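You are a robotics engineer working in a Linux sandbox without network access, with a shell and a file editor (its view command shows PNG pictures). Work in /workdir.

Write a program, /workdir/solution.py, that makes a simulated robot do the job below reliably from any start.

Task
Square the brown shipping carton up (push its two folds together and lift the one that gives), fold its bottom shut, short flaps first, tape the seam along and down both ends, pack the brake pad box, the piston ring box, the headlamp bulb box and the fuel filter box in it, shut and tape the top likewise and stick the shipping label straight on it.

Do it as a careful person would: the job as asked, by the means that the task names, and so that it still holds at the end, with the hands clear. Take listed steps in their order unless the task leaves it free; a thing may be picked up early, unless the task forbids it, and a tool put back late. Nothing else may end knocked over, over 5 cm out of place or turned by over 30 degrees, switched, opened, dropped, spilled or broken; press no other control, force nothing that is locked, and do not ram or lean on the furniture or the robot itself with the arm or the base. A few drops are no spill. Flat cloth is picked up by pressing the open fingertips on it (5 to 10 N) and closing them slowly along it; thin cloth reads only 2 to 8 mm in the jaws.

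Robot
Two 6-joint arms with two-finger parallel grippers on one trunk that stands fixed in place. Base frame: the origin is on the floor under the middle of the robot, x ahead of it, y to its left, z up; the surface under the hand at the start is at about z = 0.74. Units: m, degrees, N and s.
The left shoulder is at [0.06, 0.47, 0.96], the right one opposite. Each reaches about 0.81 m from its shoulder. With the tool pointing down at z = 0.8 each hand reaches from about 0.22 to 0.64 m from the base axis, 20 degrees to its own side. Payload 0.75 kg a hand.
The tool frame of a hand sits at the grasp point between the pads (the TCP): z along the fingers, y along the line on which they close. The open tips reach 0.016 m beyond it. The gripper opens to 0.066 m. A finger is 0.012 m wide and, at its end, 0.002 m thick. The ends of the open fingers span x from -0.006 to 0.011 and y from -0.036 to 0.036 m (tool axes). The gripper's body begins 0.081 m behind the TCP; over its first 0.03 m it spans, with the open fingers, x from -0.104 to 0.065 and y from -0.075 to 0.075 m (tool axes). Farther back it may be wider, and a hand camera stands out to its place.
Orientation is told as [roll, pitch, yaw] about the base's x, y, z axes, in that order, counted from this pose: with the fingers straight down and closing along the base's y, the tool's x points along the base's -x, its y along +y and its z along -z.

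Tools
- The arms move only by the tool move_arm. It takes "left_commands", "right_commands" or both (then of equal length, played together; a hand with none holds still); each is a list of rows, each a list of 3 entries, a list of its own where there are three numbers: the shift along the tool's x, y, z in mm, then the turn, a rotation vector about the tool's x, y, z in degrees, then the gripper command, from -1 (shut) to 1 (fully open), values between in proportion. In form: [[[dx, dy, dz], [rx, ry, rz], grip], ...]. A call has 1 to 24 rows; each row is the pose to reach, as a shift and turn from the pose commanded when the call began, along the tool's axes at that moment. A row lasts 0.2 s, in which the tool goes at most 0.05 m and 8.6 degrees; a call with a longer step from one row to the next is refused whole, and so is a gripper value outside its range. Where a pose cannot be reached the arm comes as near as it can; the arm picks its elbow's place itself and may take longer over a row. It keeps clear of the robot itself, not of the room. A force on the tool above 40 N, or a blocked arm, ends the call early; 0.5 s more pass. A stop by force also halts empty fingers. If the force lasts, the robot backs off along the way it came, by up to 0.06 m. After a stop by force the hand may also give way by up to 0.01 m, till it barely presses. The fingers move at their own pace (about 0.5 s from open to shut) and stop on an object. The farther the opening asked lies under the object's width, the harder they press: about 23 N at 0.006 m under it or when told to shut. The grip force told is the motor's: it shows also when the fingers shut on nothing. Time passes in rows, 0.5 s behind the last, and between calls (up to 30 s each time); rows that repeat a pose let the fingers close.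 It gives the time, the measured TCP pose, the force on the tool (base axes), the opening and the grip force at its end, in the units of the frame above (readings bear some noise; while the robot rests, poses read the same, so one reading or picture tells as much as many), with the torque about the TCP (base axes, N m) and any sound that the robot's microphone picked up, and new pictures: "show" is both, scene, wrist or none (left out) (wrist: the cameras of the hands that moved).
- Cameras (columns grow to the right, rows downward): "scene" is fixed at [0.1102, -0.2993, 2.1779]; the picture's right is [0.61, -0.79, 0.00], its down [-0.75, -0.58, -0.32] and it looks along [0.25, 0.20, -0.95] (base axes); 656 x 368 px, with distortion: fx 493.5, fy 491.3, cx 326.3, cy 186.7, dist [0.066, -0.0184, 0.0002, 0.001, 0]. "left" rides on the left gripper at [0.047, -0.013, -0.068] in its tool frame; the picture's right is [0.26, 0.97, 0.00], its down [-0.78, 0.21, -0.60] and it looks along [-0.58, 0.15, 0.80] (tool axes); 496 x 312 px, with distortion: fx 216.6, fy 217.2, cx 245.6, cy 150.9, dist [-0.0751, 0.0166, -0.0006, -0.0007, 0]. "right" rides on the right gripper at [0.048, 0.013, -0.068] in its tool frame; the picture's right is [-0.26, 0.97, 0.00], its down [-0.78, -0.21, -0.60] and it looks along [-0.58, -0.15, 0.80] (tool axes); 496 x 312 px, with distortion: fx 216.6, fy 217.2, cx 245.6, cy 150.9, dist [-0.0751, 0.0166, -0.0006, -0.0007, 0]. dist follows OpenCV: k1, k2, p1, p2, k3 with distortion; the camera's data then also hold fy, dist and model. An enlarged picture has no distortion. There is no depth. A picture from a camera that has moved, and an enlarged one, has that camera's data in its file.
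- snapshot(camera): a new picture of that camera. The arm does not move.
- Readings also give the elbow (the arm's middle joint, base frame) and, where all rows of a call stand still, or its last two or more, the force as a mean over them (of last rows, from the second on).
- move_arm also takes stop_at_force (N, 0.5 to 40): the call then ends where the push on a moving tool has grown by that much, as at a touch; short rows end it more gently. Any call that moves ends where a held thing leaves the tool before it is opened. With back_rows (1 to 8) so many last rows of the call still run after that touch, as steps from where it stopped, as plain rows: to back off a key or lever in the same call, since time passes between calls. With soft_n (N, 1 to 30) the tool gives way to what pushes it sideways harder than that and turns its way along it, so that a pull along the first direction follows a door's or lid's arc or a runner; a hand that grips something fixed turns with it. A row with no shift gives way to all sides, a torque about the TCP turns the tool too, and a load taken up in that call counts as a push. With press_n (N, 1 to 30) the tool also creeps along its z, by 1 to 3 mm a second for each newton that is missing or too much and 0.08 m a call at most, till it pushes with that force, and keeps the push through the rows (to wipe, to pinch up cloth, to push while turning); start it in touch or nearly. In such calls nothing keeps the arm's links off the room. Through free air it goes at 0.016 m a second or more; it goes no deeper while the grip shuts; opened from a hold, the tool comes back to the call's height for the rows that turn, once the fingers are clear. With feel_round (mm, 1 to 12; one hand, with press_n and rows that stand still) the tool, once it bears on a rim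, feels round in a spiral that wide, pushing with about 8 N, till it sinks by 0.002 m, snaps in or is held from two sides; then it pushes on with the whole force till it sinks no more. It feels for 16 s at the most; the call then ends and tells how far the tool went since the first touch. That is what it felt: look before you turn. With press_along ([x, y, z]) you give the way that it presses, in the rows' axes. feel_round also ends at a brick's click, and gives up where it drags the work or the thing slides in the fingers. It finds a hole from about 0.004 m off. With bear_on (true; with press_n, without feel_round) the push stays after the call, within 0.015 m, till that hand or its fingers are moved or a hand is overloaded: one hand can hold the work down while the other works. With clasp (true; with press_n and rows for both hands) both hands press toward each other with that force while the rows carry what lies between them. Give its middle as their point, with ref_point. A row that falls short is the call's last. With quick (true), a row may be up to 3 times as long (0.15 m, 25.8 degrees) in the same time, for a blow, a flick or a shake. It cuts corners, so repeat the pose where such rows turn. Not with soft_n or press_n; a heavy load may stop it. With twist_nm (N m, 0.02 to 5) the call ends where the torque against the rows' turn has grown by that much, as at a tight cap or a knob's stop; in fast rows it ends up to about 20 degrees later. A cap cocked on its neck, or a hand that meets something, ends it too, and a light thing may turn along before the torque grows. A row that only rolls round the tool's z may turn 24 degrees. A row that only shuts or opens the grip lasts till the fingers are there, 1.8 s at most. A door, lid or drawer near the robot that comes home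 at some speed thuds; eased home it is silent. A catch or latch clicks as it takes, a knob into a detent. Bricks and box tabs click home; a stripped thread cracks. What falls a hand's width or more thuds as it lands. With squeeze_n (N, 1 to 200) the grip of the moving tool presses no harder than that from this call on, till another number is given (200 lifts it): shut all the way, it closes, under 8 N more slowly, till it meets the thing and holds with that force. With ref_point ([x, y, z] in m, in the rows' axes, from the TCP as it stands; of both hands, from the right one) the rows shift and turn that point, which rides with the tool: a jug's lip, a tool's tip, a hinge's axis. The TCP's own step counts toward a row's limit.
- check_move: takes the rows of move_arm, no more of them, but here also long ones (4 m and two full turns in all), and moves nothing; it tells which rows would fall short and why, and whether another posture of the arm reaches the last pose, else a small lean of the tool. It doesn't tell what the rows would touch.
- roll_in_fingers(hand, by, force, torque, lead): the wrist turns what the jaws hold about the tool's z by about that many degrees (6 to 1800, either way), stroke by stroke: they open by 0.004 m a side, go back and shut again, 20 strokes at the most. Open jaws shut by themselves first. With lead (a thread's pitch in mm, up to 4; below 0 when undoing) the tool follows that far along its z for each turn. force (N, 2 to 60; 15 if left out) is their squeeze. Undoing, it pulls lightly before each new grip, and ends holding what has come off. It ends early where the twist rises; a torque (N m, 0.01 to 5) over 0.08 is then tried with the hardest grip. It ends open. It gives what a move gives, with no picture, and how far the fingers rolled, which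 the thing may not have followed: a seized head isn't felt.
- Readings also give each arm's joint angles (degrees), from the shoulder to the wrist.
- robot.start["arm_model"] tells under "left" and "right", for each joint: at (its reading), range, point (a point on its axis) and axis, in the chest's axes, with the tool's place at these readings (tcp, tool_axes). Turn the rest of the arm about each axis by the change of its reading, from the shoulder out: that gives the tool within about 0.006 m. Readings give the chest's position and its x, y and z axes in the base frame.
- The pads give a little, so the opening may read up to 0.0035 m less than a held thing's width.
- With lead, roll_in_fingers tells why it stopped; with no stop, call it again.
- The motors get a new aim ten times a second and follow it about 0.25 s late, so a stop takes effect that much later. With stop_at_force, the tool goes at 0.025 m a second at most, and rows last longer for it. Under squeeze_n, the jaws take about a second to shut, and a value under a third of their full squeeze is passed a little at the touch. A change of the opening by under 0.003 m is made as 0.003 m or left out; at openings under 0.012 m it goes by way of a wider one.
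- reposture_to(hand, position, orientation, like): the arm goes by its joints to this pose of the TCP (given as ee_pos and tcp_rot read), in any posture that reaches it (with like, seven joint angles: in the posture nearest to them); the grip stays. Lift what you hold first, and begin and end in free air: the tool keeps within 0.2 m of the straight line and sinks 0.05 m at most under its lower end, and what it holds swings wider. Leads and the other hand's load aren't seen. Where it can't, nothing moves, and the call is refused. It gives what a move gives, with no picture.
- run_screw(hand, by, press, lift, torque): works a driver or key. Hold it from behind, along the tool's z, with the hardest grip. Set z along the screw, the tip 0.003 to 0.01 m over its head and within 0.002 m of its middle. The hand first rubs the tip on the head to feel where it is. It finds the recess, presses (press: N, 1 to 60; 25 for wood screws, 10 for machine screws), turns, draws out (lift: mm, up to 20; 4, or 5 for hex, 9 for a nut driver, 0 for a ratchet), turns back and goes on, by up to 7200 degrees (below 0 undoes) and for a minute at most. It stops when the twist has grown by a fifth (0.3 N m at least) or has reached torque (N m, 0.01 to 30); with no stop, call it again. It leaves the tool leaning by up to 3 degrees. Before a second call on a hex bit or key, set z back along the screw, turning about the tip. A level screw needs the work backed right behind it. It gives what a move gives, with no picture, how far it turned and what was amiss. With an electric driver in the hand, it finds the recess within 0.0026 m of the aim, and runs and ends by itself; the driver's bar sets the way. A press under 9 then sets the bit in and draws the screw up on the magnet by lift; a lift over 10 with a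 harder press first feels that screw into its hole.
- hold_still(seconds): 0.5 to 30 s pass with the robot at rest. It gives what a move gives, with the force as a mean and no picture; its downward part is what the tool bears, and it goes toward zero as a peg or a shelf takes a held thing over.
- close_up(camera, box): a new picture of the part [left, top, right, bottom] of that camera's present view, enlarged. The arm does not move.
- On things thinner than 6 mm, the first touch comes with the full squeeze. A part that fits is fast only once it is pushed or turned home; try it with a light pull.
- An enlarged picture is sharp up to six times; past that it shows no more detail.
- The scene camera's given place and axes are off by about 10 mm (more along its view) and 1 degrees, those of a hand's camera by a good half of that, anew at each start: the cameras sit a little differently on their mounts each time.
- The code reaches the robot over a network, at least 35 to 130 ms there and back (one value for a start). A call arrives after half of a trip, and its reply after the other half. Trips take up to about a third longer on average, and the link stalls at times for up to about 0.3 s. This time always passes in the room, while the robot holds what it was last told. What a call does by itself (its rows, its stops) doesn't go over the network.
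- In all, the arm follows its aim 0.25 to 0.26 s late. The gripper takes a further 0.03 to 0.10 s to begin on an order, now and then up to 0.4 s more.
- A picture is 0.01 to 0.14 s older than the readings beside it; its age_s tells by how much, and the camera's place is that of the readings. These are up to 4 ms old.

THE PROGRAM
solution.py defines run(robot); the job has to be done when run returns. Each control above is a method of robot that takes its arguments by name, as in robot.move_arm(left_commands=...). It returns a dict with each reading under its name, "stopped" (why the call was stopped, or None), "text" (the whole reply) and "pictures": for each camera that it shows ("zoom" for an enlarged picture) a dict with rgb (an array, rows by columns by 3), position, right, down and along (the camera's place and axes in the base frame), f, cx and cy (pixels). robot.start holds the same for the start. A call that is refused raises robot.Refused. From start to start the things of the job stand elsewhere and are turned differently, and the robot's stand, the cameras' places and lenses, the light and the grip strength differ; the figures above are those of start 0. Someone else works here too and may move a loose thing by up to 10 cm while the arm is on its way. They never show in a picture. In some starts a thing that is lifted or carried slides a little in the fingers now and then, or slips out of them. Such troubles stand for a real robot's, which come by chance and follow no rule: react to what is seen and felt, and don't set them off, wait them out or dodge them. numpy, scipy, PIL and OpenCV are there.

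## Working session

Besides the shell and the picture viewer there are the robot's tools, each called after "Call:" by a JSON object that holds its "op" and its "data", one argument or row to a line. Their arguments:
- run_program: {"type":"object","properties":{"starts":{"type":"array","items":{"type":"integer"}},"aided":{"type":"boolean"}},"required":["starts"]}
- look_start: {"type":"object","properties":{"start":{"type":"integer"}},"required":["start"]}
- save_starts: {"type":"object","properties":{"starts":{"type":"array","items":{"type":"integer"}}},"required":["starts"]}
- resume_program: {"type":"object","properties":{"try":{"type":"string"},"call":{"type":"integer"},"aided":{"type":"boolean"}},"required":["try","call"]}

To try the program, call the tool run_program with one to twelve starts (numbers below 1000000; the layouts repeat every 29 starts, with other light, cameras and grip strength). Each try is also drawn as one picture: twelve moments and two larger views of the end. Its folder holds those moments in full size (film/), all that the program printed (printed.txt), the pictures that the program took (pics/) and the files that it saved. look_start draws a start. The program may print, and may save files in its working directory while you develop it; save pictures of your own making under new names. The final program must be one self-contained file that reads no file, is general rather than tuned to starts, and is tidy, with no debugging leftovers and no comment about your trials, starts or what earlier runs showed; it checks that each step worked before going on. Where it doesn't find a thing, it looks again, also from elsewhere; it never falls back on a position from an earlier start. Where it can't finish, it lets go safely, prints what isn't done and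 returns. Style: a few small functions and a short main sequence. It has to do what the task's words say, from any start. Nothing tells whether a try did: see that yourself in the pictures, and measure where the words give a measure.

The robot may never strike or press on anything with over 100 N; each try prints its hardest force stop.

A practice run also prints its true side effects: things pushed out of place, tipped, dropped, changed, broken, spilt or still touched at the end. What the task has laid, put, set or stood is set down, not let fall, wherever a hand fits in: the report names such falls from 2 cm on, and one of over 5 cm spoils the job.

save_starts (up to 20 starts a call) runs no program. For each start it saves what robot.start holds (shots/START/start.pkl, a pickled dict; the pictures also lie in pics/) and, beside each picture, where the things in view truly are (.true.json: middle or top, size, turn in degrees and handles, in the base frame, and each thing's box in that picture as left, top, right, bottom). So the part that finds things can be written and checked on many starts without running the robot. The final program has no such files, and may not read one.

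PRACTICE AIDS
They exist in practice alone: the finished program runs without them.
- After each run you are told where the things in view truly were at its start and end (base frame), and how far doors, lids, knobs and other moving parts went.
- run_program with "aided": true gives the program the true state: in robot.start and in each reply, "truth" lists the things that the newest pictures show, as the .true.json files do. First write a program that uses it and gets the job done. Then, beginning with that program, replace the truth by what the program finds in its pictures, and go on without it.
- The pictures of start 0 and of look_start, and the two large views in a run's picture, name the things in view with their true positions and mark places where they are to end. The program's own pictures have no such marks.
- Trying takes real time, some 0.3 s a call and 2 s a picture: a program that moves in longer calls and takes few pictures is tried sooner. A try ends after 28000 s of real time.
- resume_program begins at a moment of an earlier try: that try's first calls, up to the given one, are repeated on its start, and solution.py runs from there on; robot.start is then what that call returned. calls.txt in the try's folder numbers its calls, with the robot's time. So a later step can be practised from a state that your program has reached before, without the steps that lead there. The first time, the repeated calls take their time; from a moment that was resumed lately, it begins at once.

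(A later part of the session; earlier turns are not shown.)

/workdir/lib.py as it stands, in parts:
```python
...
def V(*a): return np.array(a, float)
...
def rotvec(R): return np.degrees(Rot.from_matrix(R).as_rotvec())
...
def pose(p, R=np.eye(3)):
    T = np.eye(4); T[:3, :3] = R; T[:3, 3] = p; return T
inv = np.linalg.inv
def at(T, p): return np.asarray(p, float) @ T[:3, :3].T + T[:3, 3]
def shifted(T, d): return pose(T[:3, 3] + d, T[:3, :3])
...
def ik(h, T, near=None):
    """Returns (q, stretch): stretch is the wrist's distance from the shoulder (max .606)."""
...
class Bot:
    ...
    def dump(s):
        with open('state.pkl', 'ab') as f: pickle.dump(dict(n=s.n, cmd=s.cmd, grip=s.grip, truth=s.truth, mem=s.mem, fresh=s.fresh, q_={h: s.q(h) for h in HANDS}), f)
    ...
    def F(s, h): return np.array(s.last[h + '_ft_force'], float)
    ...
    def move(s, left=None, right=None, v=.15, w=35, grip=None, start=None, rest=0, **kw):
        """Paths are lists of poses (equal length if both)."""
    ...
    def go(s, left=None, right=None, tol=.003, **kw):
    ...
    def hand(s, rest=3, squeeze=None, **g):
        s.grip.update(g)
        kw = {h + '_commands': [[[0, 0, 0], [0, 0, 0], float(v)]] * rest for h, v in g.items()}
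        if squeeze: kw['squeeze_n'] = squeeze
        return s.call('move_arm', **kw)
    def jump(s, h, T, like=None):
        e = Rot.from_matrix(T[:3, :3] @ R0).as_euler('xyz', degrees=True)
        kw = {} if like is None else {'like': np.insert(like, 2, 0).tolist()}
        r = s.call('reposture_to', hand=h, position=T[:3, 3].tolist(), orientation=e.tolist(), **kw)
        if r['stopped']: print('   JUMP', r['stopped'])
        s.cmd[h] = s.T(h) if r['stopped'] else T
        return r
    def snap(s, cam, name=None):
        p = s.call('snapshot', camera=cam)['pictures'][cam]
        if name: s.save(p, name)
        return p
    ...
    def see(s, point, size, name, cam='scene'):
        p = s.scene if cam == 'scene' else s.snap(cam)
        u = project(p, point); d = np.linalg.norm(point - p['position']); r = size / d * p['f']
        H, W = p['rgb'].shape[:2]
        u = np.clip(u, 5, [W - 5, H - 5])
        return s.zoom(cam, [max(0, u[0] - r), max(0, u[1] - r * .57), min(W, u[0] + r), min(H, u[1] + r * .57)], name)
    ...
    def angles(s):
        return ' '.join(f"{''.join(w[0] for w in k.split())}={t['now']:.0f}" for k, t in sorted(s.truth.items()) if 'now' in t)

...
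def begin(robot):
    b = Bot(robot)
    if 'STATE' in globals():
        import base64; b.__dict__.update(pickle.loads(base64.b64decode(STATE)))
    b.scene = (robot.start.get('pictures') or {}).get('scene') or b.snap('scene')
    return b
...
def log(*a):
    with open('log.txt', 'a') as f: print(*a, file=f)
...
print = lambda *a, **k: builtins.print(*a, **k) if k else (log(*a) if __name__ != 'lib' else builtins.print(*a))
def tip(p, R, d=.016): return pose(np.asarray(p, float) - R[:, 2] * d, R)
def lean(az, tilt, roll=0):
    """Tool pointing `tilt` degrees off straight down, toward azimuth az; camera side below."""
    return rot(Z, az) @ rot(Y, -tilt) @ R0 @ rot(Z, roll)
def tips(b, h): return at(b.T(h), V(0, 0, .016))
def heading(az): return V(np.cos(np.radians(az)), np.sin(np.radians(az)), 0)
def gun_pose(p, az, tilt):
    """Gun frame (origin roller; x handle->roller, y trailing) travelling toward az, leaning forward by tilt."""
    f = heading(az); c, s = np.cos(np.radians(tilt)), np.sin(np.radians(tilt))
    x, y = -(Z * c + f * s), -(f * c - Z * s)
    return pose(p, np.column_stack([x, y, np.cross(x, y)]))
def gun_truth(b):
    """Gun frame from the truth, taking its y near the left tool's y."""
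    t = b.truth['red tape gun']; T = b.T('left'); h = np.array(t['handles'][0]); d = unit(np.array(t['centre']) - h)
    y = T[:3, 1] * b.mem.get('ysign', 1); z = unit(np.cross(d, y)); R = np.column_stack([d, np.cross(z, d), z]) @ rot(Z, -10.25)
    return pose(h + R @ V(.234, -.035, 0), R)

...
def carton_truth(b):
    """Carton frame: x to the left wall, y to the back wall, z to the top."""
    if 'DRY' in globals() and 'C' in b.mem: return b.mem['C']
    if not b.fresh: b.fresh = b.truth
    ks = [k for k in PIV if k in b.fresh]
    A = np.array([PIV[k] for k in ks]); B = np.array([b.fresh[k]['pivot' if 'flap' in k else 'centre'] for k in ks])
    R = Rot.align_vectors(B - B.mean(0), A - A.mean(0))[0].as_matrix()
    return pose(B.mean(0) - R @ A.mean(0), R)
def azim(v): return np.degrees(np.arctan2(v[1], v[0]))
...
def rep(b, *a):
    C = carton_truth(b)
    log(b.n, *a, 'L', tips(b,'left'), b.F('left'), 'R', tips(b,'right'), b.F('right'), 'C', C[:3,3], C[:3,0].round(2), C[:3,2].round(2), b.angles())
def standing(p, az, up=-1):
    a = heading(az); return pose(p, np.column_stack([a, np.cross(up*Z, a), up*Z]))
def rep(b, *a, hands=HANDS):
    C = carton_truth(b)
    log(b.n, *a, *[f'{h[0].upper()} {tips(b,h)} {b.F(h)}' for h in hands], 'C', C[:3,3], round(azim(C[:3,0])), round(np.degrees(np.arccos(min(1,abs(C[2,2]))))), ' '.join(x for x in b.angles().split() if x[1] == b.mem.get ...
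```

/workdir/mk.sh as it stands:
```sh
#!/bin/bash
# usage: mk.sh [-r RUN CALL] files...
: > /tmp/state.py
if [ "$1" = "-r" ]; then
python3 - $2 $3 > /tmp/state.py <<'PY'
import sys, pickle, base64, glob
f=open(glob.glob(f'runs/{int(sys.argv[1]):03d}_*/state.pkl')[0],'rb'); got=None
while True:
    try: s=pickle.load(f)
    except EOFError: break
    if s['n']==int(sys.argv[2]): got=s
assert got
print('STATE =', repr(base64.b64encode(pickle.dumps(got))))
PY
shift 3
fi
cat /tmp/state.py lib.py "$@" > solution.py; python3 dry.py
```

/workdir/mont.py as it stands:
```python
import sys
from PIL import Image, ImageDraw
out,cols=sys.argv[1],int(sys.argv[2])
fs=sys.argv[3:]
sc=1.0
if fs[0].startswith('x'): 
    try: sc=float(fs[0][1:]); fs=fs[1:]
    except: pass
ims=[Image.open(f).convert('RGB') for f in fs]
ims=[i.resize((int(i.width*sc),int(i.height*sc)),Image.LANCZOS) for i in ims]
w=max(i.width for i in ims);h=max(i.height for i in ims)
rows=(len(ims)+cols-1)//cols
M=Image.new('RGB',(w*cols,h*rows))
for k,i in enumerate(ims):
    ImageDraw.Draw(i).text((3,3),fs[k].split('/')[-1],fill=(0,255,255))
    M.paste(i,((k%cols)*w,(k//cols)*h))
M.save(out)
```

```bash
cd /workdir && for f in e2 e6 e7 e8 e9 e10 e11; do echo "### $f"; cat $f.py; done; cat runs/029_start0/log.txt | tail -20
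```

```text
### e2
def run(robot):
    b = begin(robot)
    RL, RR = lean(-90, 30, 90), lean(90, 30, -90)
    def rep(*a): log(b.n, *a, 'L', tips(b,'left'), b.F('left'), 'R', tips(b,'right'), b.F('right'), b.truth['left wall']['now'], b.truth['left wall']['pivot'], b.truth['back wall']['pivot'])
    b.move(left=tip(V(.47,.265,.80), lean(0,0)), right=tip(V(.47,-.21,.85), RR), grip=dict(left=-1,right=-1))
    b.move(left=tip(V(.47,.265,.742), lean(0,0)), v=.05)
    b.move(left=tip(V(.46,.21,.742), lean(0,0)), v=.05, show='scene'); rep('pushed')
    b.move(left=tip(V(.46,.23,.80), lean(0,0)))
    b.move(left=tip(V(.46,.23,.80), RL))
    zr=.751
    y=b.truth['left wall']['pivot'][1]-.075; x=b.truth['left wall']['pivot'][0]
    b.jump('left',tip(V(x,.258+y,.78), RL)); b.jump('right',tip(V(x,-.178+y,.78), RR))
    b.go(left=tip(V(x,.256+y,.748), RL), right=tip(V(x,-.176+y,zr+.003), RR), v=.06, tol=.002); rep('at')
    b.move(left=shifted(b.cmd['left'],V(0,0,-.008)), right=shifted(b.cmd['right'],V(0,0,-.003)), v=.03); rep('at')
    b.move(left=shifted(b.cmd['left'],V(-.003,-.022,0)), right=shifted(b.cmd['right'],V(-.003,.022,0)), v=.06, show='wrist'); rep('in')
    for k in range(3):
        b.move(left=shifted(b.cmd['left'],V(-.006,-.012,0)), right=shifted(b.cmd['right'],V(-.006,.012,.002)), v=.06, show='wrist'); rep('in')
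    b.move(right=shifted(b.cmd['right'],V(0,0,.03)),v=.03, show='wrist'); rep('lift')
    A = V(x,.245+y,.741); B = V(x,.005+y,.744)
    for th,pre in ((15,.035),(25,.025),(35,.02),(45,.015),(55,.012),(65,.01),(75,.01),(85,.01),(95,.01)):
        C = B+.172*V(0,-np.cos(np.radians(th)),np.sin(np.radians(th)))
        s = V(0,-.06*min(1,th/60),0)
        b.move(left=tip(A+s+pre*V(-.4,-1,0), lean(-90,30+17*min(1,max(0,th-30)/40),90)), right=tip(C+s+pre*V(-.4,1,0),lean(90,30+20*min(1,th/40),-90)), v=.05, w=15, show='both'); rep(th)
        if th in (45,95): b.see(V(.47,.04,.8),.3,f's{th}')
    b.move(right=shifted(b.cmd['right'],V(0,-.05,0)), show='both'); rep('off')
    b.move(right=shifted(b.cmd['right'],V(0,-.1,0.05)), show='both'); rep('off')
    b.call('hold_still',seconds=10); b.see(V(.47,.04,.8),.3,'s2'); b.snap('scene'); rep('10 s')
    b.dump()
### e6
def run(robot):
    b = begin(robot)
    def rep(*a):
        t=b.truth['red tape gun']; T=b.T('left')
        log(b.n, *a, 'tcp', T[:3,3], 'F', b.F('left'), 'M', b.last['left_torque'], 'gap', b.gap('left'), b.last['left_grasp_force'], 'c', at(inv(T),t['centre']), 'h', at(inv(T),t['handles'][0]), t['size'], t['tilt'], [k for k in b.truth if k not in known])
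    known=set(b.truth)
    G=pose(V(.634,.323,.778)); T=pose(V(.447,.358,.776),lean(0,0))
    b.move(left=shifted(T,V(0,0,.1)), right=pose(V(.45,-.08,.9),lean(90,20)))
    b.go(left=T, v=.08, show='scene'); rep('at')
    b.hand(left=-1, rest=5); b.snap('scene'); rep('shut')
    b.mem['H']=H=inv(G)@b.T('left')
    b.move(left=shifted(b.cmd['left'],V(0,0,.05)), v=.05, show='both'); rep('up')
    b.move(left=shifted(b.cmd['left'],V(0,0,.15)), v=.1, show='both'); rep('up')
    b.see(V(.5,.35,.95),.25,'a')
    g=gun_pose(V(.38,.12,.88),20,10)@H
    b.jump('left',g,like=V(60,2,122,170,34,6)); b.snap('scene'); rep('hang')
    b.see(V(.38,.12,.95),.25,'b'); b.snap('left','c')
    b.move(right=tip(V(.47,-.03,.745),lean(90,20))); b.snap('right','d')
    b.dump()
### e7
def run(robot):
    b = begin(robot)
    def rep(*a):
        G=gun_truth(b); T=b.T('left'); H=inv(T)@G
        log(b.n, *a, 'roller', G[:3,3], 'ax', G[:3,2], 'cmd', (b.cmd['left']@inv(b.mem['H']))[:3,3], 'F', b.F('left'), 'M', b.last['left_torque'], 'inhand', H[:3,3], rotvec(b.mem['H'][:3,:3]@H[:3,:3]).round(1), [k for k in b.truth if k not in known])
    known=set(b.truth); H=b.mem['H']
    f=heading(20); n=np.cross(Z,f)
    def by(d=V(0,0,0),t=0,name=None,v=.04):
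        C=shifted(b.cmd['left'],d); p=(C@inv(H))[:3,3]
        b.move(left=[turned(blend(b.cmd['left'],C,s),(blend(b.cmd['left'],C,s)@inv(H))[:3,3],n,t*s) for s in (.25,.5,.75,1)], v=v, w=15, show='scene'); rep(name)
        if name: b.see(gun_truth(b)[:3,3]-f*.02,.06,name,'right')
    by(V(-.09,0,.01),-30,v=.1)
    by(V(0,0,-.05)); by(V(0,0,-.012)); by(V(0,0,-.012),name='a')
    by(f*.03); by(f*.03,name='b')
    by(t=-20); by(t=-20,name='c'); by(f*.03,name='d'); by(t=40,name='e')
    b.dump()
### e8
def pinch(C, back=0):
    R = aim(V(0,-1,1), x=-Y)
    return C @ pose(V(-.122,.03,-.133+.02-back), R)
def run(robot):
    b = begin(robot)
    b.snap('scene'); C=carton_truth(b); rep(b,'start')
    C=pose(C[:3,3],rot(Z,azim(C[:3,2]))@np.column_stack([Y,Z,X]))
    b.hand(right=.2,rest=1)
    b.move(right=shifted(b.cmd['right'],V(0,-.03,.03)))
    T=shifted(pinch(C,.06),V(0,-.04,.06)); b.jump('right',T,like=ik('right',T)[0])
    b.go(right=pinch(C,.05))
    b.go(right=pinch(C),v=.08); b.hand(right=-1)
    U=pose(V(.47,0,.89),C[:3,:3])
    b.move(right=pinch(U),v=.08)
    E=standing(V(.42,.06,.915),62)
    b.move(right=[pinch(shifted(blend(U,E,s),Z*.045*np.sin(s*np.pi))) for s in np.linspace(0,1,9)[1:]],w=30,show='scene'); rep(b,'turned',b.q('right'))
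    E[2,3]=.74+.137+.008
    b.move(right=pinch(E),v=.04,show='scene'); rep(b,'down')
    b.hand(right=0)
    b.move(right=pinch(E,.06),show='scene'); rep(b,'off')
    C=carton_truth(b); c=C[:3,3]; az=azim(C[:3,0]); a=heading(az); n=np.cross(Z,a)
    R=dict(right=lean(az,15), left=lean(az+180,10))
    def P(al,r=.055,dz=0): return {h: tip(c+SIDE[h]*a*.122+Z*(.047+dz)+r*(-SIDE[h]*a*np.sin(np.radians(al))+Z*np.cos(np.radians(al))),R[h]) for h in HANDS}
    b.move(right=P(-25,dz=.08)['right'],grip=dict(right=-1))
    T=P(-25,dz=.06)['left']; log(ik('left',T)); b.hand(left=-1); b.jump('left',T,like=ik('left',T)[0])
    b.go(**P(-25)); b.snap('scene'); rep(b,'ready')
    def sweep(a0,a1): return paths([P(x) for x in np.linspace(a0,a1,int(abs(a1-a0)/10)+2)[1:]])
    last=-25
    for al in (10,30,50,70,90,110,130,150):
        r=b.move(**sweep(last,al),v=.08,show='scene'); rep(b,al); last=al
        if r['stopped']: break
    for k in range(3):
        b.move(**{h:shifted(b.cmd[h],Z*.04) for h in HANDS},show='scene'); rep(b,'up')
    b.call('hold_still',seconds=20); b.snap('scene'); rep(b,'20s')
    b.see(c,.3,'b')
    b.dump()
### e9
def run(robot):
    b = begin(robot)
    b.snap('scene'); C=carton_truth(b); C=standing(C[:3,3],azim(C[:3,0]))
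    hold=lambda C,up=0: C@pose(V(-.122,0,-.133+.018-up),aim(V(0,.2,1),x=-Y))
    b.move(right=hold(C,.05)); b.go(right=hold(C),v=.08); b.hand(right=-1)
    E=standing(V(.42,.02,C[2,3]),90); b.mem['C']=E
    b.move(right=[hold(C,.02),hold(blend(C,E,.5),.02),hold(E,.02),hold(E,.004)],v=.08); b.hand(right=0); b.move(right=hold(E,.06),show='scene'); rep(b,'placed')
    C=carton_truth(b); c=C[:3,3]; az=azim(C[:3,0]); a=heading(az); n=np.cross(Z,a)
    R=dict(right=lean(az,12), left=lean(az+180,12))
    def P(al,r=.055,dz=0): return {h: tip(c+SIDE[h]*a*.122+Z*(.047+dz)+r*(-SIDE[h]*a*np.sin(np.radians(al))+Z*np.cos(np.radians(al))),R[h]) for h in HANDS}
    b.move(right=P(-25,dz=.07)['right']); b.hand(left=.4,right=.4)
    T=P(-25,dz=.05)['left']; b.jump('left',T,like=ik('left',T)[0])
    b.go(**P(-25)); b.snap('scene'); rep(b,'ready')
    def sweep(a0,a1): return paths([P(x) for x in np.linspace(a0,a1,int(abs(a1-a0)/10)+2)[1:]])
    last=-25
    for al in (10,30,50,70,90,110,130,150):
        r=b.move(**sweep(last,al),v=.08,show='scene'); rep(b,al); last=al
        if r['stopped']: break
    for k in range(3):
        b.move(**{h:shifted(b.cmd[h],Z*.035) for h in HANDS},show='scene'); rep(b,'up')
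    b.call('hold_still',seconds=20); b.snap('scene'); rep(b,'20s')
    b.see(c,.3,'b')
    b.dump()
### e10
def run(robot):
    b = begin(robot); b.mem['C']=standing(V(.434,.017,.876),81)
    b.move(**{h:shifted(b.cmd[h],Z*.035-SIDE[h]*Y*.015) for h in HANDS},show='scene'); rep(b,'up')
    b.move(**{h:shifted(b.cmd[h],Z*.06) for h in HANDS},show='scene'); rep(b,'up')
    b.move(**{h:shifted(b.cmd[h],Z*.05+SIDE[h]*Y*.1) for h in HANDS},show='scene'); rep(b,'up')
    b.see(V(.43,.02,.92),.25,'a')
    C=carton_truth(b); C=standing(C[:3,3],azim(C[:3,0]))
    hold=lambda C,up=0: C@pose(V(0,-.087,-.137+.018-up),aim(V(-.4,0,1),x=X))
    b.move(left=hold(C,.05),grip=dict(left=0)); b.go(left=hold(C),v=.08); b.hand(left=-1)
    E=standing(V(.43,.06,C[2,3]),42); b.mem['C']=E
    b.move(left=[hold(C,.035),hold(blend(C,E,.5),.035),hold(E,.035),hold(E,.004)],v=.08); b.hand(left=0); b.move(left=hold(E,.06),show='scene'); rep(b,'placed')
    C=carton_truth(b); c=C[:3,3]; az=azim(C[:3,0]); a=heading(az); n=np.cross(Z,a)
    R=dict(right=lean(az+35,45), left=lean(az-90,30))
    def P(al,r=.06,dz=0): return {h: tip(c+SIDE[h]*n*.087+Z*(.051+dz)+r*(-SIDE[h]*n*np.sin(np.radians(al))+Z*np.cos(np.radians(al))),R[h]) for h in HANDS}
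    b.hand(left=-1,right=-1)
    b.move(**P(-25,dz=.055))
    b.go(**P(-25)); b.snap('scene'); rep(b,'ready')
    def sweep(a0,a1): return paths([P(x) for x in np.linspace(a0,a1,int(abs(a1-a0)/10)+2)[1:]])
    last=-25
    for al in (10,30,50,70,80,90):
        r=b.move(**sweep(last,al),v=.08,show='scene'); rep(b,al); last=al
        if r['stopped']: break
    b.see(c,.25,'b')
    b.dump()
### e11
def run(robot):
    b = begin(robot); b.mem['C']=standing(V(.449,.043,.876),42); n=heading(132)
    b.move(**{h:shifted(b.cmd[h],-Z*.005) for h in HANDS},show='scene'); rep(b,'down')
    D=b.cmd['left']; up=[shifted(D,Z*.03+n*.005),shifted(D,Z*.08+n*.03)]
    for wait in (0,0,0,30,90):
        for k in range(wait//30): b.call('hold_still',seconds=30)
        b.snap('scene'); rep(b,'held',wait)
        b.move(left=up,show='scene'); rep(b,'free')
        b.call('hold_still',seconds=5); b.snap('scene'); rep(b,'5s')
        b.move(left=[up[0],D],v=.08)
    b.dump()
121 down L [0.408 0.082 0.933] [-3.2  4.5 16. ] R [0.445 0.039 0.938] [ 1.9 -1.  12.9] C [0.449 0.042 0.876] 42 0 bbf=88 fbf=90 lbf=90 lw=90 rbf=90
122 held 0 L [0.408 0.082 0.933] [-3.2  4.5 16. ] R [0.445 0.039 0.938] [ 1.9 -1.  12.9] C [0.449 0.042 0.876] 42 0 bbf=88 fbf=90 lbf=90 lw=90 rbf=90
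123 free L [0.382 0.107 0.983] [ 0.5 -1.2 -3.2] R [0.435 0.047 0.938] [-1.3  1.1 13.7] C [0.445 0.047 0.876] 42 0 bbf=86 fbf=90 lbf=90 lw=90 rbf=90
125 5s L [0.382 0.107 0.985] [ 0.5 -0.6 -2. ] R [0.435 0.047 0.938] [-1.4  1.9 14.2] C [0.445 0.047 0.876] 42 0 bbf=85 fbf=90 lbf=90 lw=90 rbf=90
127 held 0 L [0.408 0.081 0.933] [-0.6  2.2 14.5] R [0.439 0.044 0.937] [ 0.3  0.  12.9] C [0.45  0.041 0.876] 42 0 bbf=84 fbf=90 lbf=90 lw=90 rbf=90
128 free L [0.384 0.108 0.983] [ 0.8 -1.2 -2.9] R [0.435 0.047 0.938] [-1.1  1.9 13.9] C [0.445 0.047 0.876] 42 0 bbf=86 fbf=90 lbf=90 lw=90 rbf=90
130 5s L [0.384 0.107 0.985] [ 0.9 -1.3 -2.7] R [0.435 0.047 0.938] [-1.8  1.5 13.6] C [0.445 0.047 0.876] 42 0 bbf=85 fbf=90 lbf=90 lw=90 rbf=90
132 held 0 L [0.407 0.082 0.933] [ 1.  -0.4 13.3] R [0.438 0.044 0.938] [-0.1 -0.7 12.4] C [0.45  0.041 0.876] 42 0 bbf=83 fbf=90 lbf=90 lw=90 rbf=90
133 free L [0.381 0.108 0.984] [ 0.2  0.9 -3.2] R [0.435 0.047 0.938] [-1.3  1.1 13.3] C [0.445 0.048 0.876] 42 0 bbf=86 fbf=90 lbf=90 lw=90 rbf=90
135 5s L [0.382 0.108 0.986] [ 1.1 -1.5 -2.5] R [0.435 0.047 0.938] [-1.2  0.4 13.4] C [0.444 0.047 0.876] 42 0 bbf=86 fbf=90 lbf=90 lw=90 rbf=90
138 held 30 L [0.408 0.081 0.933] [-0.4  1.4 13. ] R [0.439 0.044 0.938] [-0.4 -0.5 13.6] C [0.45  0.041 0.876] 42 0 bbf=84 fbf=90 lbf=90 lw=90 rbf=90
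139 free L [0.384 0.106 0.982] [ 0.2  0.2 -3.2] R [0.435 0.047 0.938] [-1.8  0.6 13.4] C [0.445 0.047 0.876] 42 0 bbf=86 fbf=90 lbf=90 lw=90 rbf=90
141 5s L [0.383 0.106 0.985] [ 0.8 -0.4 -3.1] R [0.435 0.047 0.938] [-1.2  1.  12.8] C [0.444 0.047 0.876] 42 0 bbf=86 fbf=90 lbf=90 lw=90 rbf=90
146 held 90 L [0.407 0.081 0.933] [-0.5  1.4 13.2] R [0.439 0.044 0.938] [ 0.  -0.8 13.7] C [0.45  0.041 0.876] 42 0 bbf=83 fbf=90 lbf=90 lw=90 rbf=90
147 free L [0.384 0.107 0.983] [ 0.7 -0.9 -3.1] R [0.435 0.047 0.938] [-2.   0.4 14. ] C [0.445 0.047 0.876] 42 0 bbf=85 fbf=90 lbf=90 lw=90 rbf=90
149 5s L [0.384 0.106 0.985] [ 0.9 -1.3 -3.1] R [0.435 0.047 0.938] [-0.9 -0.8 13.8] C [0.445 0.047 0.876] 42 0 bbf=85 fbf=90 lbf=90 lw=90 rbf=90
```

View /workdir/start0/pics/000_scene.png

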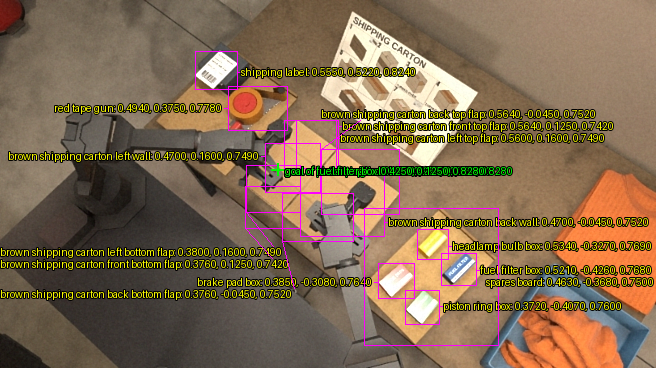

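```bash
cd /workdir && ls runs/029_start0 runs/029_start0/film runs/028_start0 && tail -5 runs/029_start0/calls.txt && cat runs/029_start0/printed.txt | tail -30; cat runs/028_start0/log.txt; ls v
```

```text
runs/028_start0:
a.pkl
a.png
b.pkl
b.png
calls.txt
film
film.png
log.txt
pics
printed.txt
solution.py
state.pkl

runs/029_start0:
calls.txt
film
film.png
log.txt
pics
printed.txt
solution.py
state.pkl

runs/029_start0/film:
00_130s.png
01_145s.png
02_161s.png
03_162s.png
04_170s.png
05_177s.png
06_186s.png
07_218s.png
08_225s.png
09_288s.png
10_320s.png
11_328s.png
146 318.9 s snapshot
147 320.3 s move_arm
148 325.9 s hold_still
149 326.0 s snapshot
150 327.8 s move_arm
95 up L [0.452 0.104 0.902] [-4.5  5.9  1.9] R [ 0.428 -0.069  0.902] [-7.1 -9.5 -0.6] C [0.438 0.017 0.876] 81 0 bbf=-1 fbf=1 lbf=137 lw=90 rbf=136
96 up L [0.455 0.109 0.949] [-1.   4.7 -3.4] R [ 0.431 -0.071  0.949] [-0.7 -4.8 -2.1] C [0.438 0.017 0.876] 81 0 bbf=-1 fbf=1 lbf=85 lw=90 rbf=85
97 up L [0.453 0.196 1.006] [ 7.4 -4.5  2.2] R [ 0.427 -0.159  1.004] [6.4 6.  1. ] C [0.438 0.017 0.876] 81 0 bbf=-1 fbf=1 lbf=84 lw=90 rbf=84
106 placed L [0.367 0.122 1.027] [-5.9  3.8 -3.5] R [ 0.425 -0.16   1.004] [3.9 3.6 0.4] C [0.421 0.061 0.876] 38 0 bbf=-1 fbf=-1 lbf=84 lw=88 rbf=84
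112 ready L [0.351 0.15  0.977] [ 3.2 -3.7  1.5] R [ 0.491 -0.028  0.976] [ 0.3  1.5 -0.2] C [0.421 0.061 0.876] 38 0 bbf=-1 fbf=-1 lbf=84 lw=88 rbf=84
113 10 L [0.371 0.127 0.976] [-6.   7.2 -1.5] R [ 0.477 -0.014  0.974] [-2.6 -6.1 -0.5] C [0.427 0.06  0.877] 36 0 bbf=7 fbf=6 lbf=84 lw=88 rbf=84
114 30 L [0.381 0.113 0.968] [-9.5 12.   0.2] R [ 0.487 -0.014  0.972] [ -1.4 -12.3   2.7] C [0.436 0.053 0.876] 39 0 bbf=14 fbf=15 lbf=84 lw=89 rbf=84
115 50 L [0.39  0.102 0.957] [-11.5  13.9   4.9] R [ 0.495 -0.011  0.969] [ 5.5 -9.   7.9] C [0.445 0.047 0.876] 42 0 bbf=25 fbf=25 lbf=84 lw=90 rbf=84
116 70 L [0.399 0.092 0.955] [-15.8  18.1  17.4] R [ 0.506 -0.015  0.965] [  7.9 -14.7  14.6] C [0.452 0.039 0.875] 42 0 bbf=28 fbf=28 lbf=85 lw=90 rbf=85
117 80 L [0.403 0.087 0.941] [-7.4  9.9 13.1] R [0.487 0.004 0.949] [ 8.5 -4.   8.9] C [0.446 0.045 0.876] 42 0 bbf=73 fbf=70 lbf=89 lw=90 rbf=89
118 90 L [0.407 0.083 0.936] [-3.1  3.9 14.9] R [0.47  0.018 0.938] [ 5.8 -2.3 10.7] C [0.449 0.043 0.876] 42 0 bbf=90 fbf=82 lbf=90 lw=90 rbf=90
a.png
layouts.txt
m0.png
m1.png
m2.png
s0.png
s1.png
s2.png
s3.png
w0.png
w1.png
w2.png
w3.png
```

View /workdir/runs/028_start0/b.png

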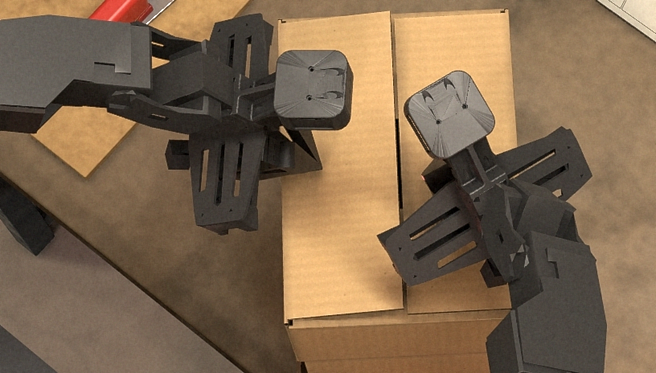

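```bash
cd /workdir && ls runs; ls runs/016_start0 runs/017_start0 runs/018_start0 runs/019_start0 | head -80; cat runs/016_start0/log.txt; python3 mont.py v/a.png 2 runs/016_start0/a.png runs/016_start0/b.png runs/016_start0/c.png runs/016_start0/d.png
```

```text
003_start0
004_start0
005_start0
006_start0
007_start0
008_start0
009_start0
010_start0
011_start0
012_start0
013_start0
014_start0
015_start0
016_start0
017_start0
018_start0
019_start0
020_start0
021_start0
022_start0
023_start0
024_start0
025_start0
026_start0
027_start0
028_start0
029_start0
runs/016_start0:
a.pkl
a.png
b.pkl
b.png
c.pkl
c.png
calls.txt
d.pkl
d.png
film
film.png
log.txt
pics
printed.txt
solution.py
state.pkl

runs/017_start0:
a.pkl
a.png
b.pkl
b.png
c10.pkl
c10.png
c4.pkl
c4.png
calls.txt
film
film.png
log.txt
pics
printed.txt
s.pkl
s.png
solution.py
state.pkl

runs/018_start0:
a.pkl
a.png
b.pkl
b.png
calls.txt
film
film.png
log.txt
pics
printed.txt
r0.pkl
r0.png
r1.pkl
r1.png
r2.pkl
r2.png
solution.py
state.pkl

runs/019_start0:
a.pkl
a.png
b.pkl
b.png
c.pkl
c.png
calls.txt
d.pkl
d.png
e.pkl
e.png
film
film.png
log.txt
pics
printed.txt
solution.py
state.pkl
3 at tcp [0.447 0.357 0.775] F [0.7 0.8 1.7] M [-0.03, 0.05, 0.04] gap 0.0659 0.2 c [-0.047  0.018 -0.004] h [ 0.047  0.001 -0.003] [0.307, 0.125, 0.058] 0 ['tape board', 'label feeder']
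5 shut tcp [0.446 0.358 0.773] F [1.7 0.2 3.4] M [0.01, 0.19, 0.04] gap 0.0222 23.3 c [-0.047  0.017 -0.005] h [ 0.046  0.    -0.005] [0.307, 0.125, 0.058] 0 ['tape board', 'label feeder']
6 up tcp [0.437 0.361 0.808] F [ 0.1 -0.2 -8.7] M [-0.12, 0.02, 0.01] gap 0.0219 23.4 c [-0.05   0.015  0.003] h [ 0.044  0.002 -0.011] [0.307, 0.125, 0.058] 10 ['tape board', 'label feeder', 'brown shipping carton']
7 up tcp [0.441 0.36  0.955] F [ 1.  -0.4 -7.7] M [-0.07, 0.13, -0.01] gap 0.0218 22.6 c [-0.047  0.015  0.029] h [ 0.029  0.001 -0.028] [0.307, 0.125, 0.058] 40 ['tape board', 'label feeder', 'brown shipping carton']
10 hang tcp [0.383 0.115 1.053] F [ 4.5 -2.9 -4.8] M [0.45, -0.02, 0.09] gap 0.0218 23.2 c [-0.047  0.016  0.03 ] h [ 0.028  0.002 -0.027] [0.307, 0.125, 0.058] 125 ['tape board', 'label feeder', 'brown shipping carton']
```

View /workdir/v/a.png

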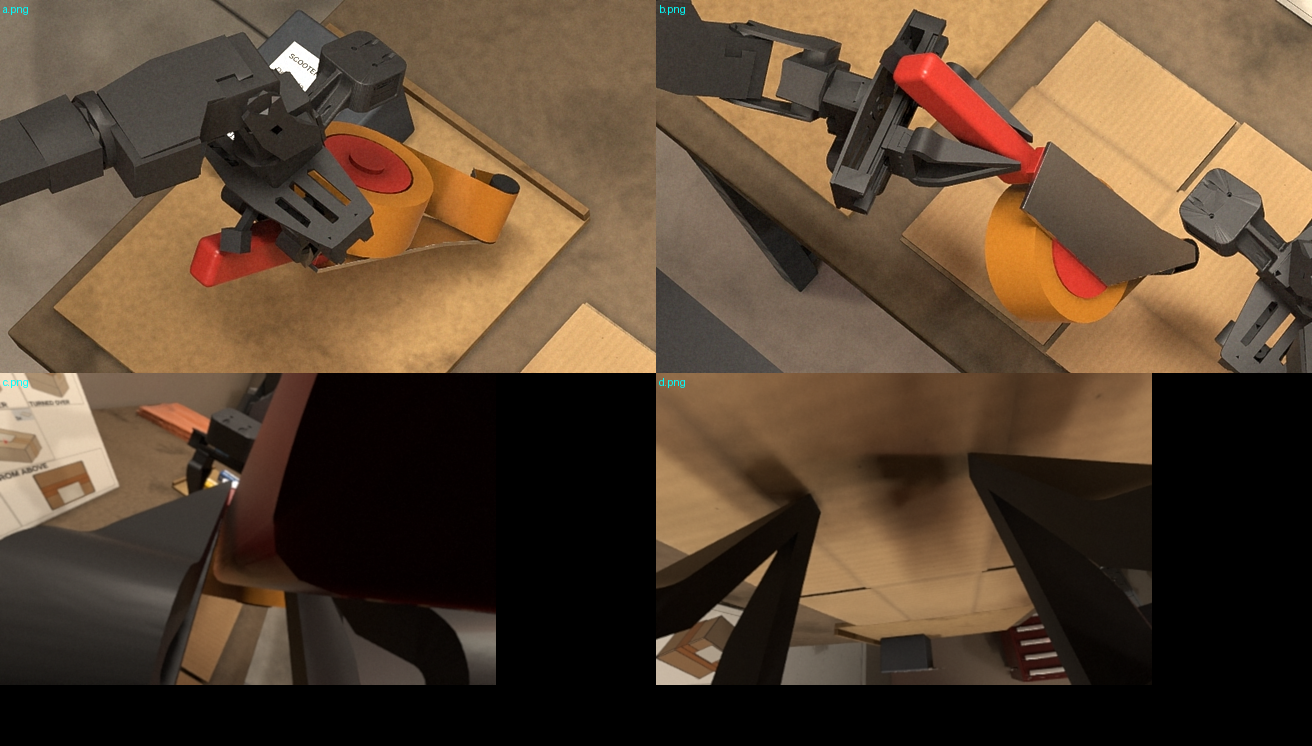

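```bash
cd /workdir && cat v/layouts.txt | head -70; python3 - <<'E'
import json
for t in json.load(open('shots/0/pics/000_scene.true.json')) if True else []:
    print(t)
E
```

```text
0 [ 0.1102 -0.2993  2.1779]
     brake pad box [0.385, -0.308, 0.764] [0.085, 0.052, 0.03] -11.0 
     brown shipping carton inside [0.425, 0.125, 0.828] [0.228, 0.158] -90.0 
     piston ring box [0.372, -0.407, 0.76] [0.075, 0.055, 0.022] -4.0 
     headlamp bulb box [0.534, -0.327, 0.769] [0.078, 0.04, 0.04] -6.0 
     fuel filter box [0.521, -0.426, 0.768] [0.088, 0.038, 0.038] -9.0 
     shipping label [0.555, 0.522, 0.824] [0.076, 0.114, 0.0] -90.0 
     brown shipping carton left wall [0.47, 0.16, 0.749] [0.47, 0.075, 0.75] [-1.0, 0.0, 0.0] 2.0
     brown shipping carton back wall [0.47, -0.045, 0.752] [0.47, -0.165, 0.75] [-1.0, 0.0, 0.0] 178.0
     spares board [0.463, -0.368, 0.75] [0.21, 0.34, 0.021] -97.0 
     red tape gun [0.494, 0.375, 0.778] [0.307, 0.125, 0.058] 0.0 [[0.4, 0.358, 0.778]]
1 [-0.0857 -0.1327  2.1484]
     brake pad box [0.54, -0.304, 0.764] [0.085, 0.052, 0.03] -94.0 
     brown shipping carton inside [0.365, 0.11, 0.828] [0.228, 0.158] -99.0 
     piston ring box [0.44, -0.305, 0.76] [0.075, 0.055, 0.022] -87.0 
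     headlamp bulb box [0.541, -0.454, 0.769] [0.078, 0.04, 0.04] -89.0 
     fuel filter box [0.441, -0.455, 0.768] [0.088, 0.038, 0.038] -92.0 
     shipping label [0.498, 0.51, 0.824] [0.076, 0.114, 0.0] -89.0 
     brown shipping carton back wall [0.383, -0.064, 0.752] [0.365, -0.183, 0.75] [-0.99, 0.15, 0.0] 178.0
     brown shipping carton left wall [0.414, 0.138, 0.749] [0.401, 0.054, 0.75] [-0.99, 0.15, 0.0] 2.0
     red tape gun [0.438, 0.363, 0.778] [0.307, 0.125, 0.058] 1.0 [[0.345, 0.344, 0.778]]
     spares board [0.491, -0.389, 0.75] [0.21, 0.34, 0.021] -180.0 
2 [ 0.1981 -0.0921  1.8794]
     brake pad box [0.516, -0.458, 0.764] [0.085, 0.052, 0.03] 172.0 
     brown shipping carton inside [0.402, 0.001, 0.828] [0.228, 0.158] -95.0 
     piston ring box [0.523, -0.358, 0.76] [0.075, 0.055, 0.022] 179.0 
     headlamp bulb box [0.366, -0.447, 0.769] [0.078, 0.04, 0.04] 177.0 
     fuel filter box [0.374, -0.347, 0.768] [0.088, 0.038, 0.038] 174.0 
     shipping label [0.496, 0.459, 0.824] [0.076, 0.114, 0.0] -93.0 
     brown shipping carton left wall [0.449, 0.032, 0.749] [0.442, -0.053, 0.75] [-1.0, 0.08, 0.0] 2.0
     brown shipping carton back wall [0.432, -0.172, 0.752] [0.422, -0.292, 0.75] [-1.0, 0.08, 0.0] 178.0
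     spares board [0.435, -0.402, 0.75] [0.21, 0.34, 0.021] 86.0 
     red tape gun [0.427, 0.316, 0.778] [0.307, 0.125, 0.058] -3.0 [[0.333, 0.303, 0.778]]
3 [ 0.0898 -0.1536  1.8794]
     brake pad box [0.435, -0.424, 0.764] [0.085, 0.052, 0.03] -17.0 
     brown shipping carton inside [0.37, -0.008, 0.828] [0.228, 0.158] -96.0 
     piston ring box [0.412, -0.522, 0.76] [0.075, 0.055, 0.022] -10.0 
     headlamp bulb box [0.581, -0.458, 0.769] [0.078, 0.04, 0.04] -12.0 
     fuel filter box [0.558, -0.556, 0.768] [0.088, 0.038, 0.038] -15.0 
     shipping label [0.504, 0.413, 0.824] [0.076, 0.114, 0.0] -92.0 
     brown shipping carton left wall [0.418, 0.022, 0.749] [0.409, -0.062, 0.75] [-0.99, 0.1, 0.0] 2.0
     brown shipping carton back wall [0.397, -0.182, 0.752] [0.385, -0.301, 0.75] [-0.99, 0.1, 0.0] 178.0
     brown shipping carton right wall [0.393, -0.217, 0.745] [0.402, -0.132, 0.743] [-0.99, 0.1, 0.0] 2.0
     spares board [0.507, -0.492, 0.75] [0.21, 0.34, 0.021] -103.0 
4 [ 0.2191 -0.1777  1.843 ]
     brake pad box [0.563, -0.405, 0.764] [0.085, 0.052, 0.03] -174.0 
     brown shipping carton inside [0.375, 0.075, 0.828] [0.228, 0.158] -90.0 
     piston ring box [0.546, -0.307, 0.76] [0.075, 0.055, 0.022] -167.0 
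     headlamp bulb box [0.416, -0.432, 0.769] [0.078, 0.04, 0.04] -169.0 
     fuel filter box [0.398, -0.333, 0.768] [0.088, 0.038, 0.038] -172.0 
     shipping label [0.505, 0.472, 0.824] [0.076, 0.114, 0.0] -90.0 
     brown shipping carton left wall [0.42, 0.11, 0.749] [0.42, 0.025, 0.75] [-1.0, 0.0, 0.0] 2.0
     brown shipping carton back wall [0.42, -0.095, 0.752] [0.42, -0.215, 0.75] [-1.0, 0.0, 0.0] 178.0
     red tape gun [0.444, 0.325, 0.778] [0.307, 0.125, 0.058] 0.0 [[0.35, 0.308, 0.778]]
     spares board [0.471, -0.371, 0.75] [0.21, 0.34, 0.021] 100.0 
5 [ 0.1665 -0.7839  1.4964]
     brake pad box [0.373, -0.493, 0.764] [0.085, 0.052, 0.03] 89.0 
     brown shipping carton inside [0.421, 0.065, 0.828] [0.228, 0.158] -85.0 
     piston ring box [0.473, -0.488, 0.76] [0.075, 0.055, 0.022] 96.0 
     headlamp bulb box [0.365, -0.343, 0.769] [0.078, 0.04, 0.04] 94.0 
     fuel filter box [0.465, -0.338, 0.768] [0.088, 0.038, 0.038] 91.0 
     shipping label [0.499, 0.465, 0.824] [0.076, 0.114, 0.0] -87.0 
     brown shipping carton left wall [0.463, 0.103, 0.749] [0.47, 0.019, 0.75] [-1.0, -0.08, 0.0] 2.0
     brown shipping carton right wall [0.482, -0.136, 0.745] [0.476, -0.051, 0.743] [-1.0, -0.08, 0.0] 2.0
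     brown shipping carton back wall [0.48, -0.101, 0.752] [0.489, -0.22, 0.75] [-1.0, -0.08, 0.0] 178.0
     spares board [0.418, -0.406, 0.75] [0.21, 0.34, 0.021] 3.0 
     red tape gun [0.445, 0.315, 0.778] [0.307, 0.125, 0.058] 3.0 [[0.352, 0.293, 0.778]]
6 [ 0.2735 -0.3921  1.851 ]
     brake pad box [0.515, -0.564, 0.764] [0.085, 0.052, 0.03] 98.0 
     brown shipping carton inside [0.43, 0.02, 0.828] [0.228, 0.158] -83.0 
time_s
things
```

```bash
cd /workdir && python3 - <<'E'
import json, numpy as np, pickle
np.set_printoptions(precision=3,suppress=True,linewidth=200)
for s in range(29):
    T={t['name']:t for t in json.load(open(f'shots/{s}/pics/000_scene.true.json'))['things']}
    if s==0: print(list(T)); print(T['brown shipping carton inside']); print(T['shipping label'])
    g=T.get('red tape gun',{}); c=T.get('brown shipping carton inside',{}); l=T.get('shipping label',{}); sb=T.get('spares board',{})
    cam=json.load(open(f'shots/{s}/pics/000_scene.json'))
    print(s,'h',g.get('handles',[0])[0],g.get('turn'),'C',c.get('centre',c.get('top')),c.get('turn'),'L',l.get('centre'),'B',sb.get('centre'),sb.get('turn'),'cam',np.array(cam['position']).round(2))
E
```

```text
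['brake pad box', 'brown shipping carton inside', 'piston ring box', 'headlamp bulb box', 'fuel filter box', 'shipping label', 'brown shipping carton left bottom flap', 'brown shipping carton front bottom flap', 'brown shipping carton left wall', 'brown shipping carton back bottom flap', 'brown shipping carton back wall', 'brown shipping carton left top flap', 'brown shipping carton front top flap', 'brown shipping carton back top flap', 'spares board', 'red tape gun']
{'name': 'brown shipping carton inside', 'top': [0.425, 0.125, 0.828], 'size': [0.228, 0.158], 'yaw': -90.0}
{'name': 'shipping label', 'centre': [0.555, 0.522, 0.824], 'size': [0.076, 0.114, 0.0], 'yaw': -90.0, 'tilt': 0, 'foot_top_z': [0.823, 0.825], 'box': [195, 51, 237, 89]}
0 h [0.4, 0.358, 0.778] None C [0.425, 0.125, 0.828] None L [0.555, 0.522, 0.824] B [0.463, -0.368, 0.75] None cam [ 0.11 -0.3   2.18]
1 h [0.345, 0.344, 0.778] None C [0.365, 0.11, 0.828] None L [0.498, 0.51, 0.824] B [0.491, -0.389, 0.75] None cam [-0.09 -0.13  2.15]
2 h [0.333, 0.303, 0.778] None C [0.402, 0.001, 0.828] None L [0.496, 0.459, 0.824] B [0.435, -0.402, 0.75] None cam [ 0.2  -0.09  1.88]
3 h 0 None C [0.37, -0.008, 0.828] None L [0.504, 0.413, 0.824] B [0.507, -0.492, 0.75] None cam [ 0.09 -0.15  1.88]
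4 h [0.35, 0.308, 0.778] None C [0.375, 0.075, 0.828] None L [0.505, 0.472, 0.824] B [0.471, -0.371, 0.75] None cam [ 0.22 -0.18  1.84]
5 h [0.352, 0.293, 0.778] None C [0.421, 0.065, 0.828] None L [0.499, 0.465, 0.824] B [0.418, -0.406, 0.75] None cam [ 0.17 -0.78  1.5 ]
6 h [0.394, 0.259, 0.778] None C [0.43, 0.02, 0.828] None L [0.551, 0.421, 0.824] B [0.547, -0.471, 0.75] None cam [ 0.27 -0.39  1.85]
7 h [0.38, 0.248, 0.778] None C [0.393, -0.004, 0.828] None L [0.533, 0.414, 0.824] B [0.487, -0.42, 0.75] None cam [ 0.01 -0.21  2.16]
8 h [0.43, 0.357, 0.778] None C [0.43, 0.08, 0.828] None L [0.588, 0.519, 0.824] B [0.535, -0.364, 0.75] None cam [ 0.21 -0.07  1.86]
9 h [0.363, 0.308, 0.778] None C [0.391, 0.052, 0.828] None L [0.526, 0.464, 0.824] B [0.538, -0.418, 0.75] None cam [ 0.22 -0.31  1.83]
10 h [0.344, 0.249, 0.778] None C [0.367, 0.024, 0.828] None L [0.504, 0.408, 0.824] B [0.368, -0.451, 0.75] None cam [-0.01 -0.11  1.8 ]
11 h 0 None C [0.387, 0.086, 0.828] None L [0.505, 0.572, 0.824] B None None cam [ 0.07 -0.16  1.98]
12 h [0.344, 0.344, 0.778] None C [0.389, 0.097, 0.828] None L [0.505, 0.503, 0.824] B [0.448, -0.361, 0.75] None cam [ 0.   -0.25  2.17]
13 h [0.344, 0.209, 0.778] None C [0.358, -0.017, 0.828] None L [0.499, 0.373, 0.824] B [0.44, -0.504, 0.75] None cam [ 0.1  -0.31  1.86]
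14 h [0.362, 0.249, 0.778] None C [0.361, -0.004, 0.828] None L [0.51, 0.419, 0.824] B [0.435, -0.443, 0.75] None cam [-0.09  0.1   2.13]
15 h [0.323, 0.195, 0.778] None C [0.301, -0.066, 0.828] None L [0.468, 0.368, 0.824] B [0.404, -0.549, 0.75] None cam [-0.12 -1.3   2.13]
16 h [0.37, 0.384, 0.778] None C [0.327, 0.12, 0.828] None L [0.514, 0.558, 0.824] B [0.481, -0.322, 0.75] None cam [ 0.26 -0.26  1.85]
17 h 0 None C [0.426, 0.155, 0.828] None L [0.539, 0.524, 0.824] B [0.492, -0.381, 0.75] None cam [ 0.2  -0.17  1.87]
18 h [0.342, 0.244, 0.778] None C [0.389, 0.007, 0.828] None L [0.503, 0.402, 0.824] B [0.487, -0.476, 0.75] None cam [ 0.2  -0.16  1.9 ]
19 h [0.35, 0.258, 0.778] None C [0.375, 0.025, 0.828] None L [0.505, 0.422, 0.824] B [0.574, -0.453, 0.75] None cam [ 0.09 -0.08  1.87]
20 h [0.4, 0.308, 0.778] None C [0.425, 0.075, 0.828] None L [0.555, 0.472, 0.824] B [0.49, -0.345, 0.75] None cam [0.26 0.07 1.87]
21 h [0.38, 0.26, 0.778] None C [0.446, -0.042, 0.828] None L [0.541, 0.418, 0.824] B [0.499, -0.504, 0.75] None cam [ 0.05 -0.43  2.17]
22 h [0.361, 0.411, 0.778] None C [0.361, 0.194, 0.828] None L [0.518, 0.573, 0.824] B [0.374, -0.292, 0.75] None cam [ 0.23 -0.17  1.88]
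23 h [0.339, 0.392, 0.778] None C [0.329, 0.138, 0.828] None L [0.493, 0.557, 0.824] B [0.436, -0.267, 0.75] None cam [0.17 0.03 1.86]
24 h 0 None C [0.375, 0.025, 0.828] None L [0.505, 0.422, 0.824] B [0.586, -0.495, 0.75] None cam [ 0.08 -0.29  1.89]
25 h [0.445, 0.24, 0.778] None C [0.433, 0.005, 0.828] None L [0.594, 0.409, 0.824] B None None cam [ 0.13 -0.09  2.3 ]
26 h [0.352, 0.238, 0.778] None C [0.388, -0.053, 0.828] None L [0.492, 0.415, 0.824] B None None cam [ 0.19 -0.14  1.89]
27 h 0 None C [0.438, 0.194, 0.828] None L [0.605, 0.572, 0.824] B None None cam [ 0.21 -0.39  1.93]
28 h [0.437, 0.406, 0.778] None C [0.452, 0.163, 0.828] None L [0.605, 0.556, 0.824] B None None cam [ 0.14 -0.03  1.82]
```

```bash
cd /workdir
cat > e12.py <<'E'
def grep(b,*a):
    G=gun_truth(b); C=carton_truth(b); S=standing(C[:3,3],azim(C[:3,0]),1); H=inv(b.T('left'))@G
    log(b.n,*a,'roller',at(inv(S),G[:3,3]),'ax',(S[:3,:3].T@G[:3,2]).round(2),'F',S[:3,:3].T@b.F('left'),'inhand',rotvec(b.mem['H'][:3,:3]@H[:3,:3]).round(0),'R',at(inv(S),tips(b,'right')),b.F('right')[2],'C',C[:3,3],round(azim(C[:3,0])),' '.join(x for x in b.angles().split() if x[:3] in('bbf','fbf')),[k for k in b.fresh if 'tape' in k and k not in ('tape board','red tape gun')])
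def run(robot):
    b = begin(robot); b.mem['C']=standing(V(.45,.041,.876),42); b.snap('scene')
    C=carton_truth(b); c=C[:3,3]; az=azim(C[:3,0]); a=heading(az); n=np.cross(Z,a)
    R=lean(93,52)
    b.go(right=tip(tips(b,'right')+Z*.004,b.T('right')[:3,:3]))
    b.go(right=tip(c+a*.06+n*.006+Z*.064,R),v=.05)
    b.move(right=shifted(b.cmd['right'],-Z*.014),v=.03,show='scene'); rep(b,'held')
    b.move(left=shifted(b.cmd['left'],Z*.08+n*.05),show='scene'); rep(b,'left off')
    G=pose(V(.634,.323,.778)); T=pose(V(.447,.358,.776),lean(0,0))
    b.hand(left=1,rest=1)
    b.move(left=[pose(V(.40,.25,1.02),lean(0,0)),shifted(T,V(0,0,.1))])
    b.go(left=T, v=.08); b.hand(left=-1, rest=5)
    b.move(left=shifted(b.cmd['left'],V(0,0,.2)), v=.1, show='scene')
    b.mem['H']=H=inv(pose(V(0,0,0)))@pose(V(-.187,.035,0),lean(0,37)) if 'DRY' in globals() else inv(gun_truth(b))@b.T('left'); log(H)
    g=gun_pose(V(.33,.22,.93),az,-5)@H
    b.jump('left',g,like=ik('left',g,V(60,2,122,170,34,6))[0]); b.snap('scene'); grep(b,'hang')
    P=gun_pose(c-a*.165+Z*.01,az,-5)
    b.move(left=[shifted(P,n*.15-a*.02+Z*.04)@H,P@H],show='scene'); grep(b,'near')
    for k in range(2):
        if 'DRY' in globals(): break
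        b.move(left=shifted(b.cmd['left'],P[:3,3]-gun_truth(b)[:3,3]),show='scene'); grep(b,'near')
    b.see(P[:3,3],.15,'a')
    b.dump()
E
./mk.sh -r 29 150 e12.py
```

```text
 dry done
```

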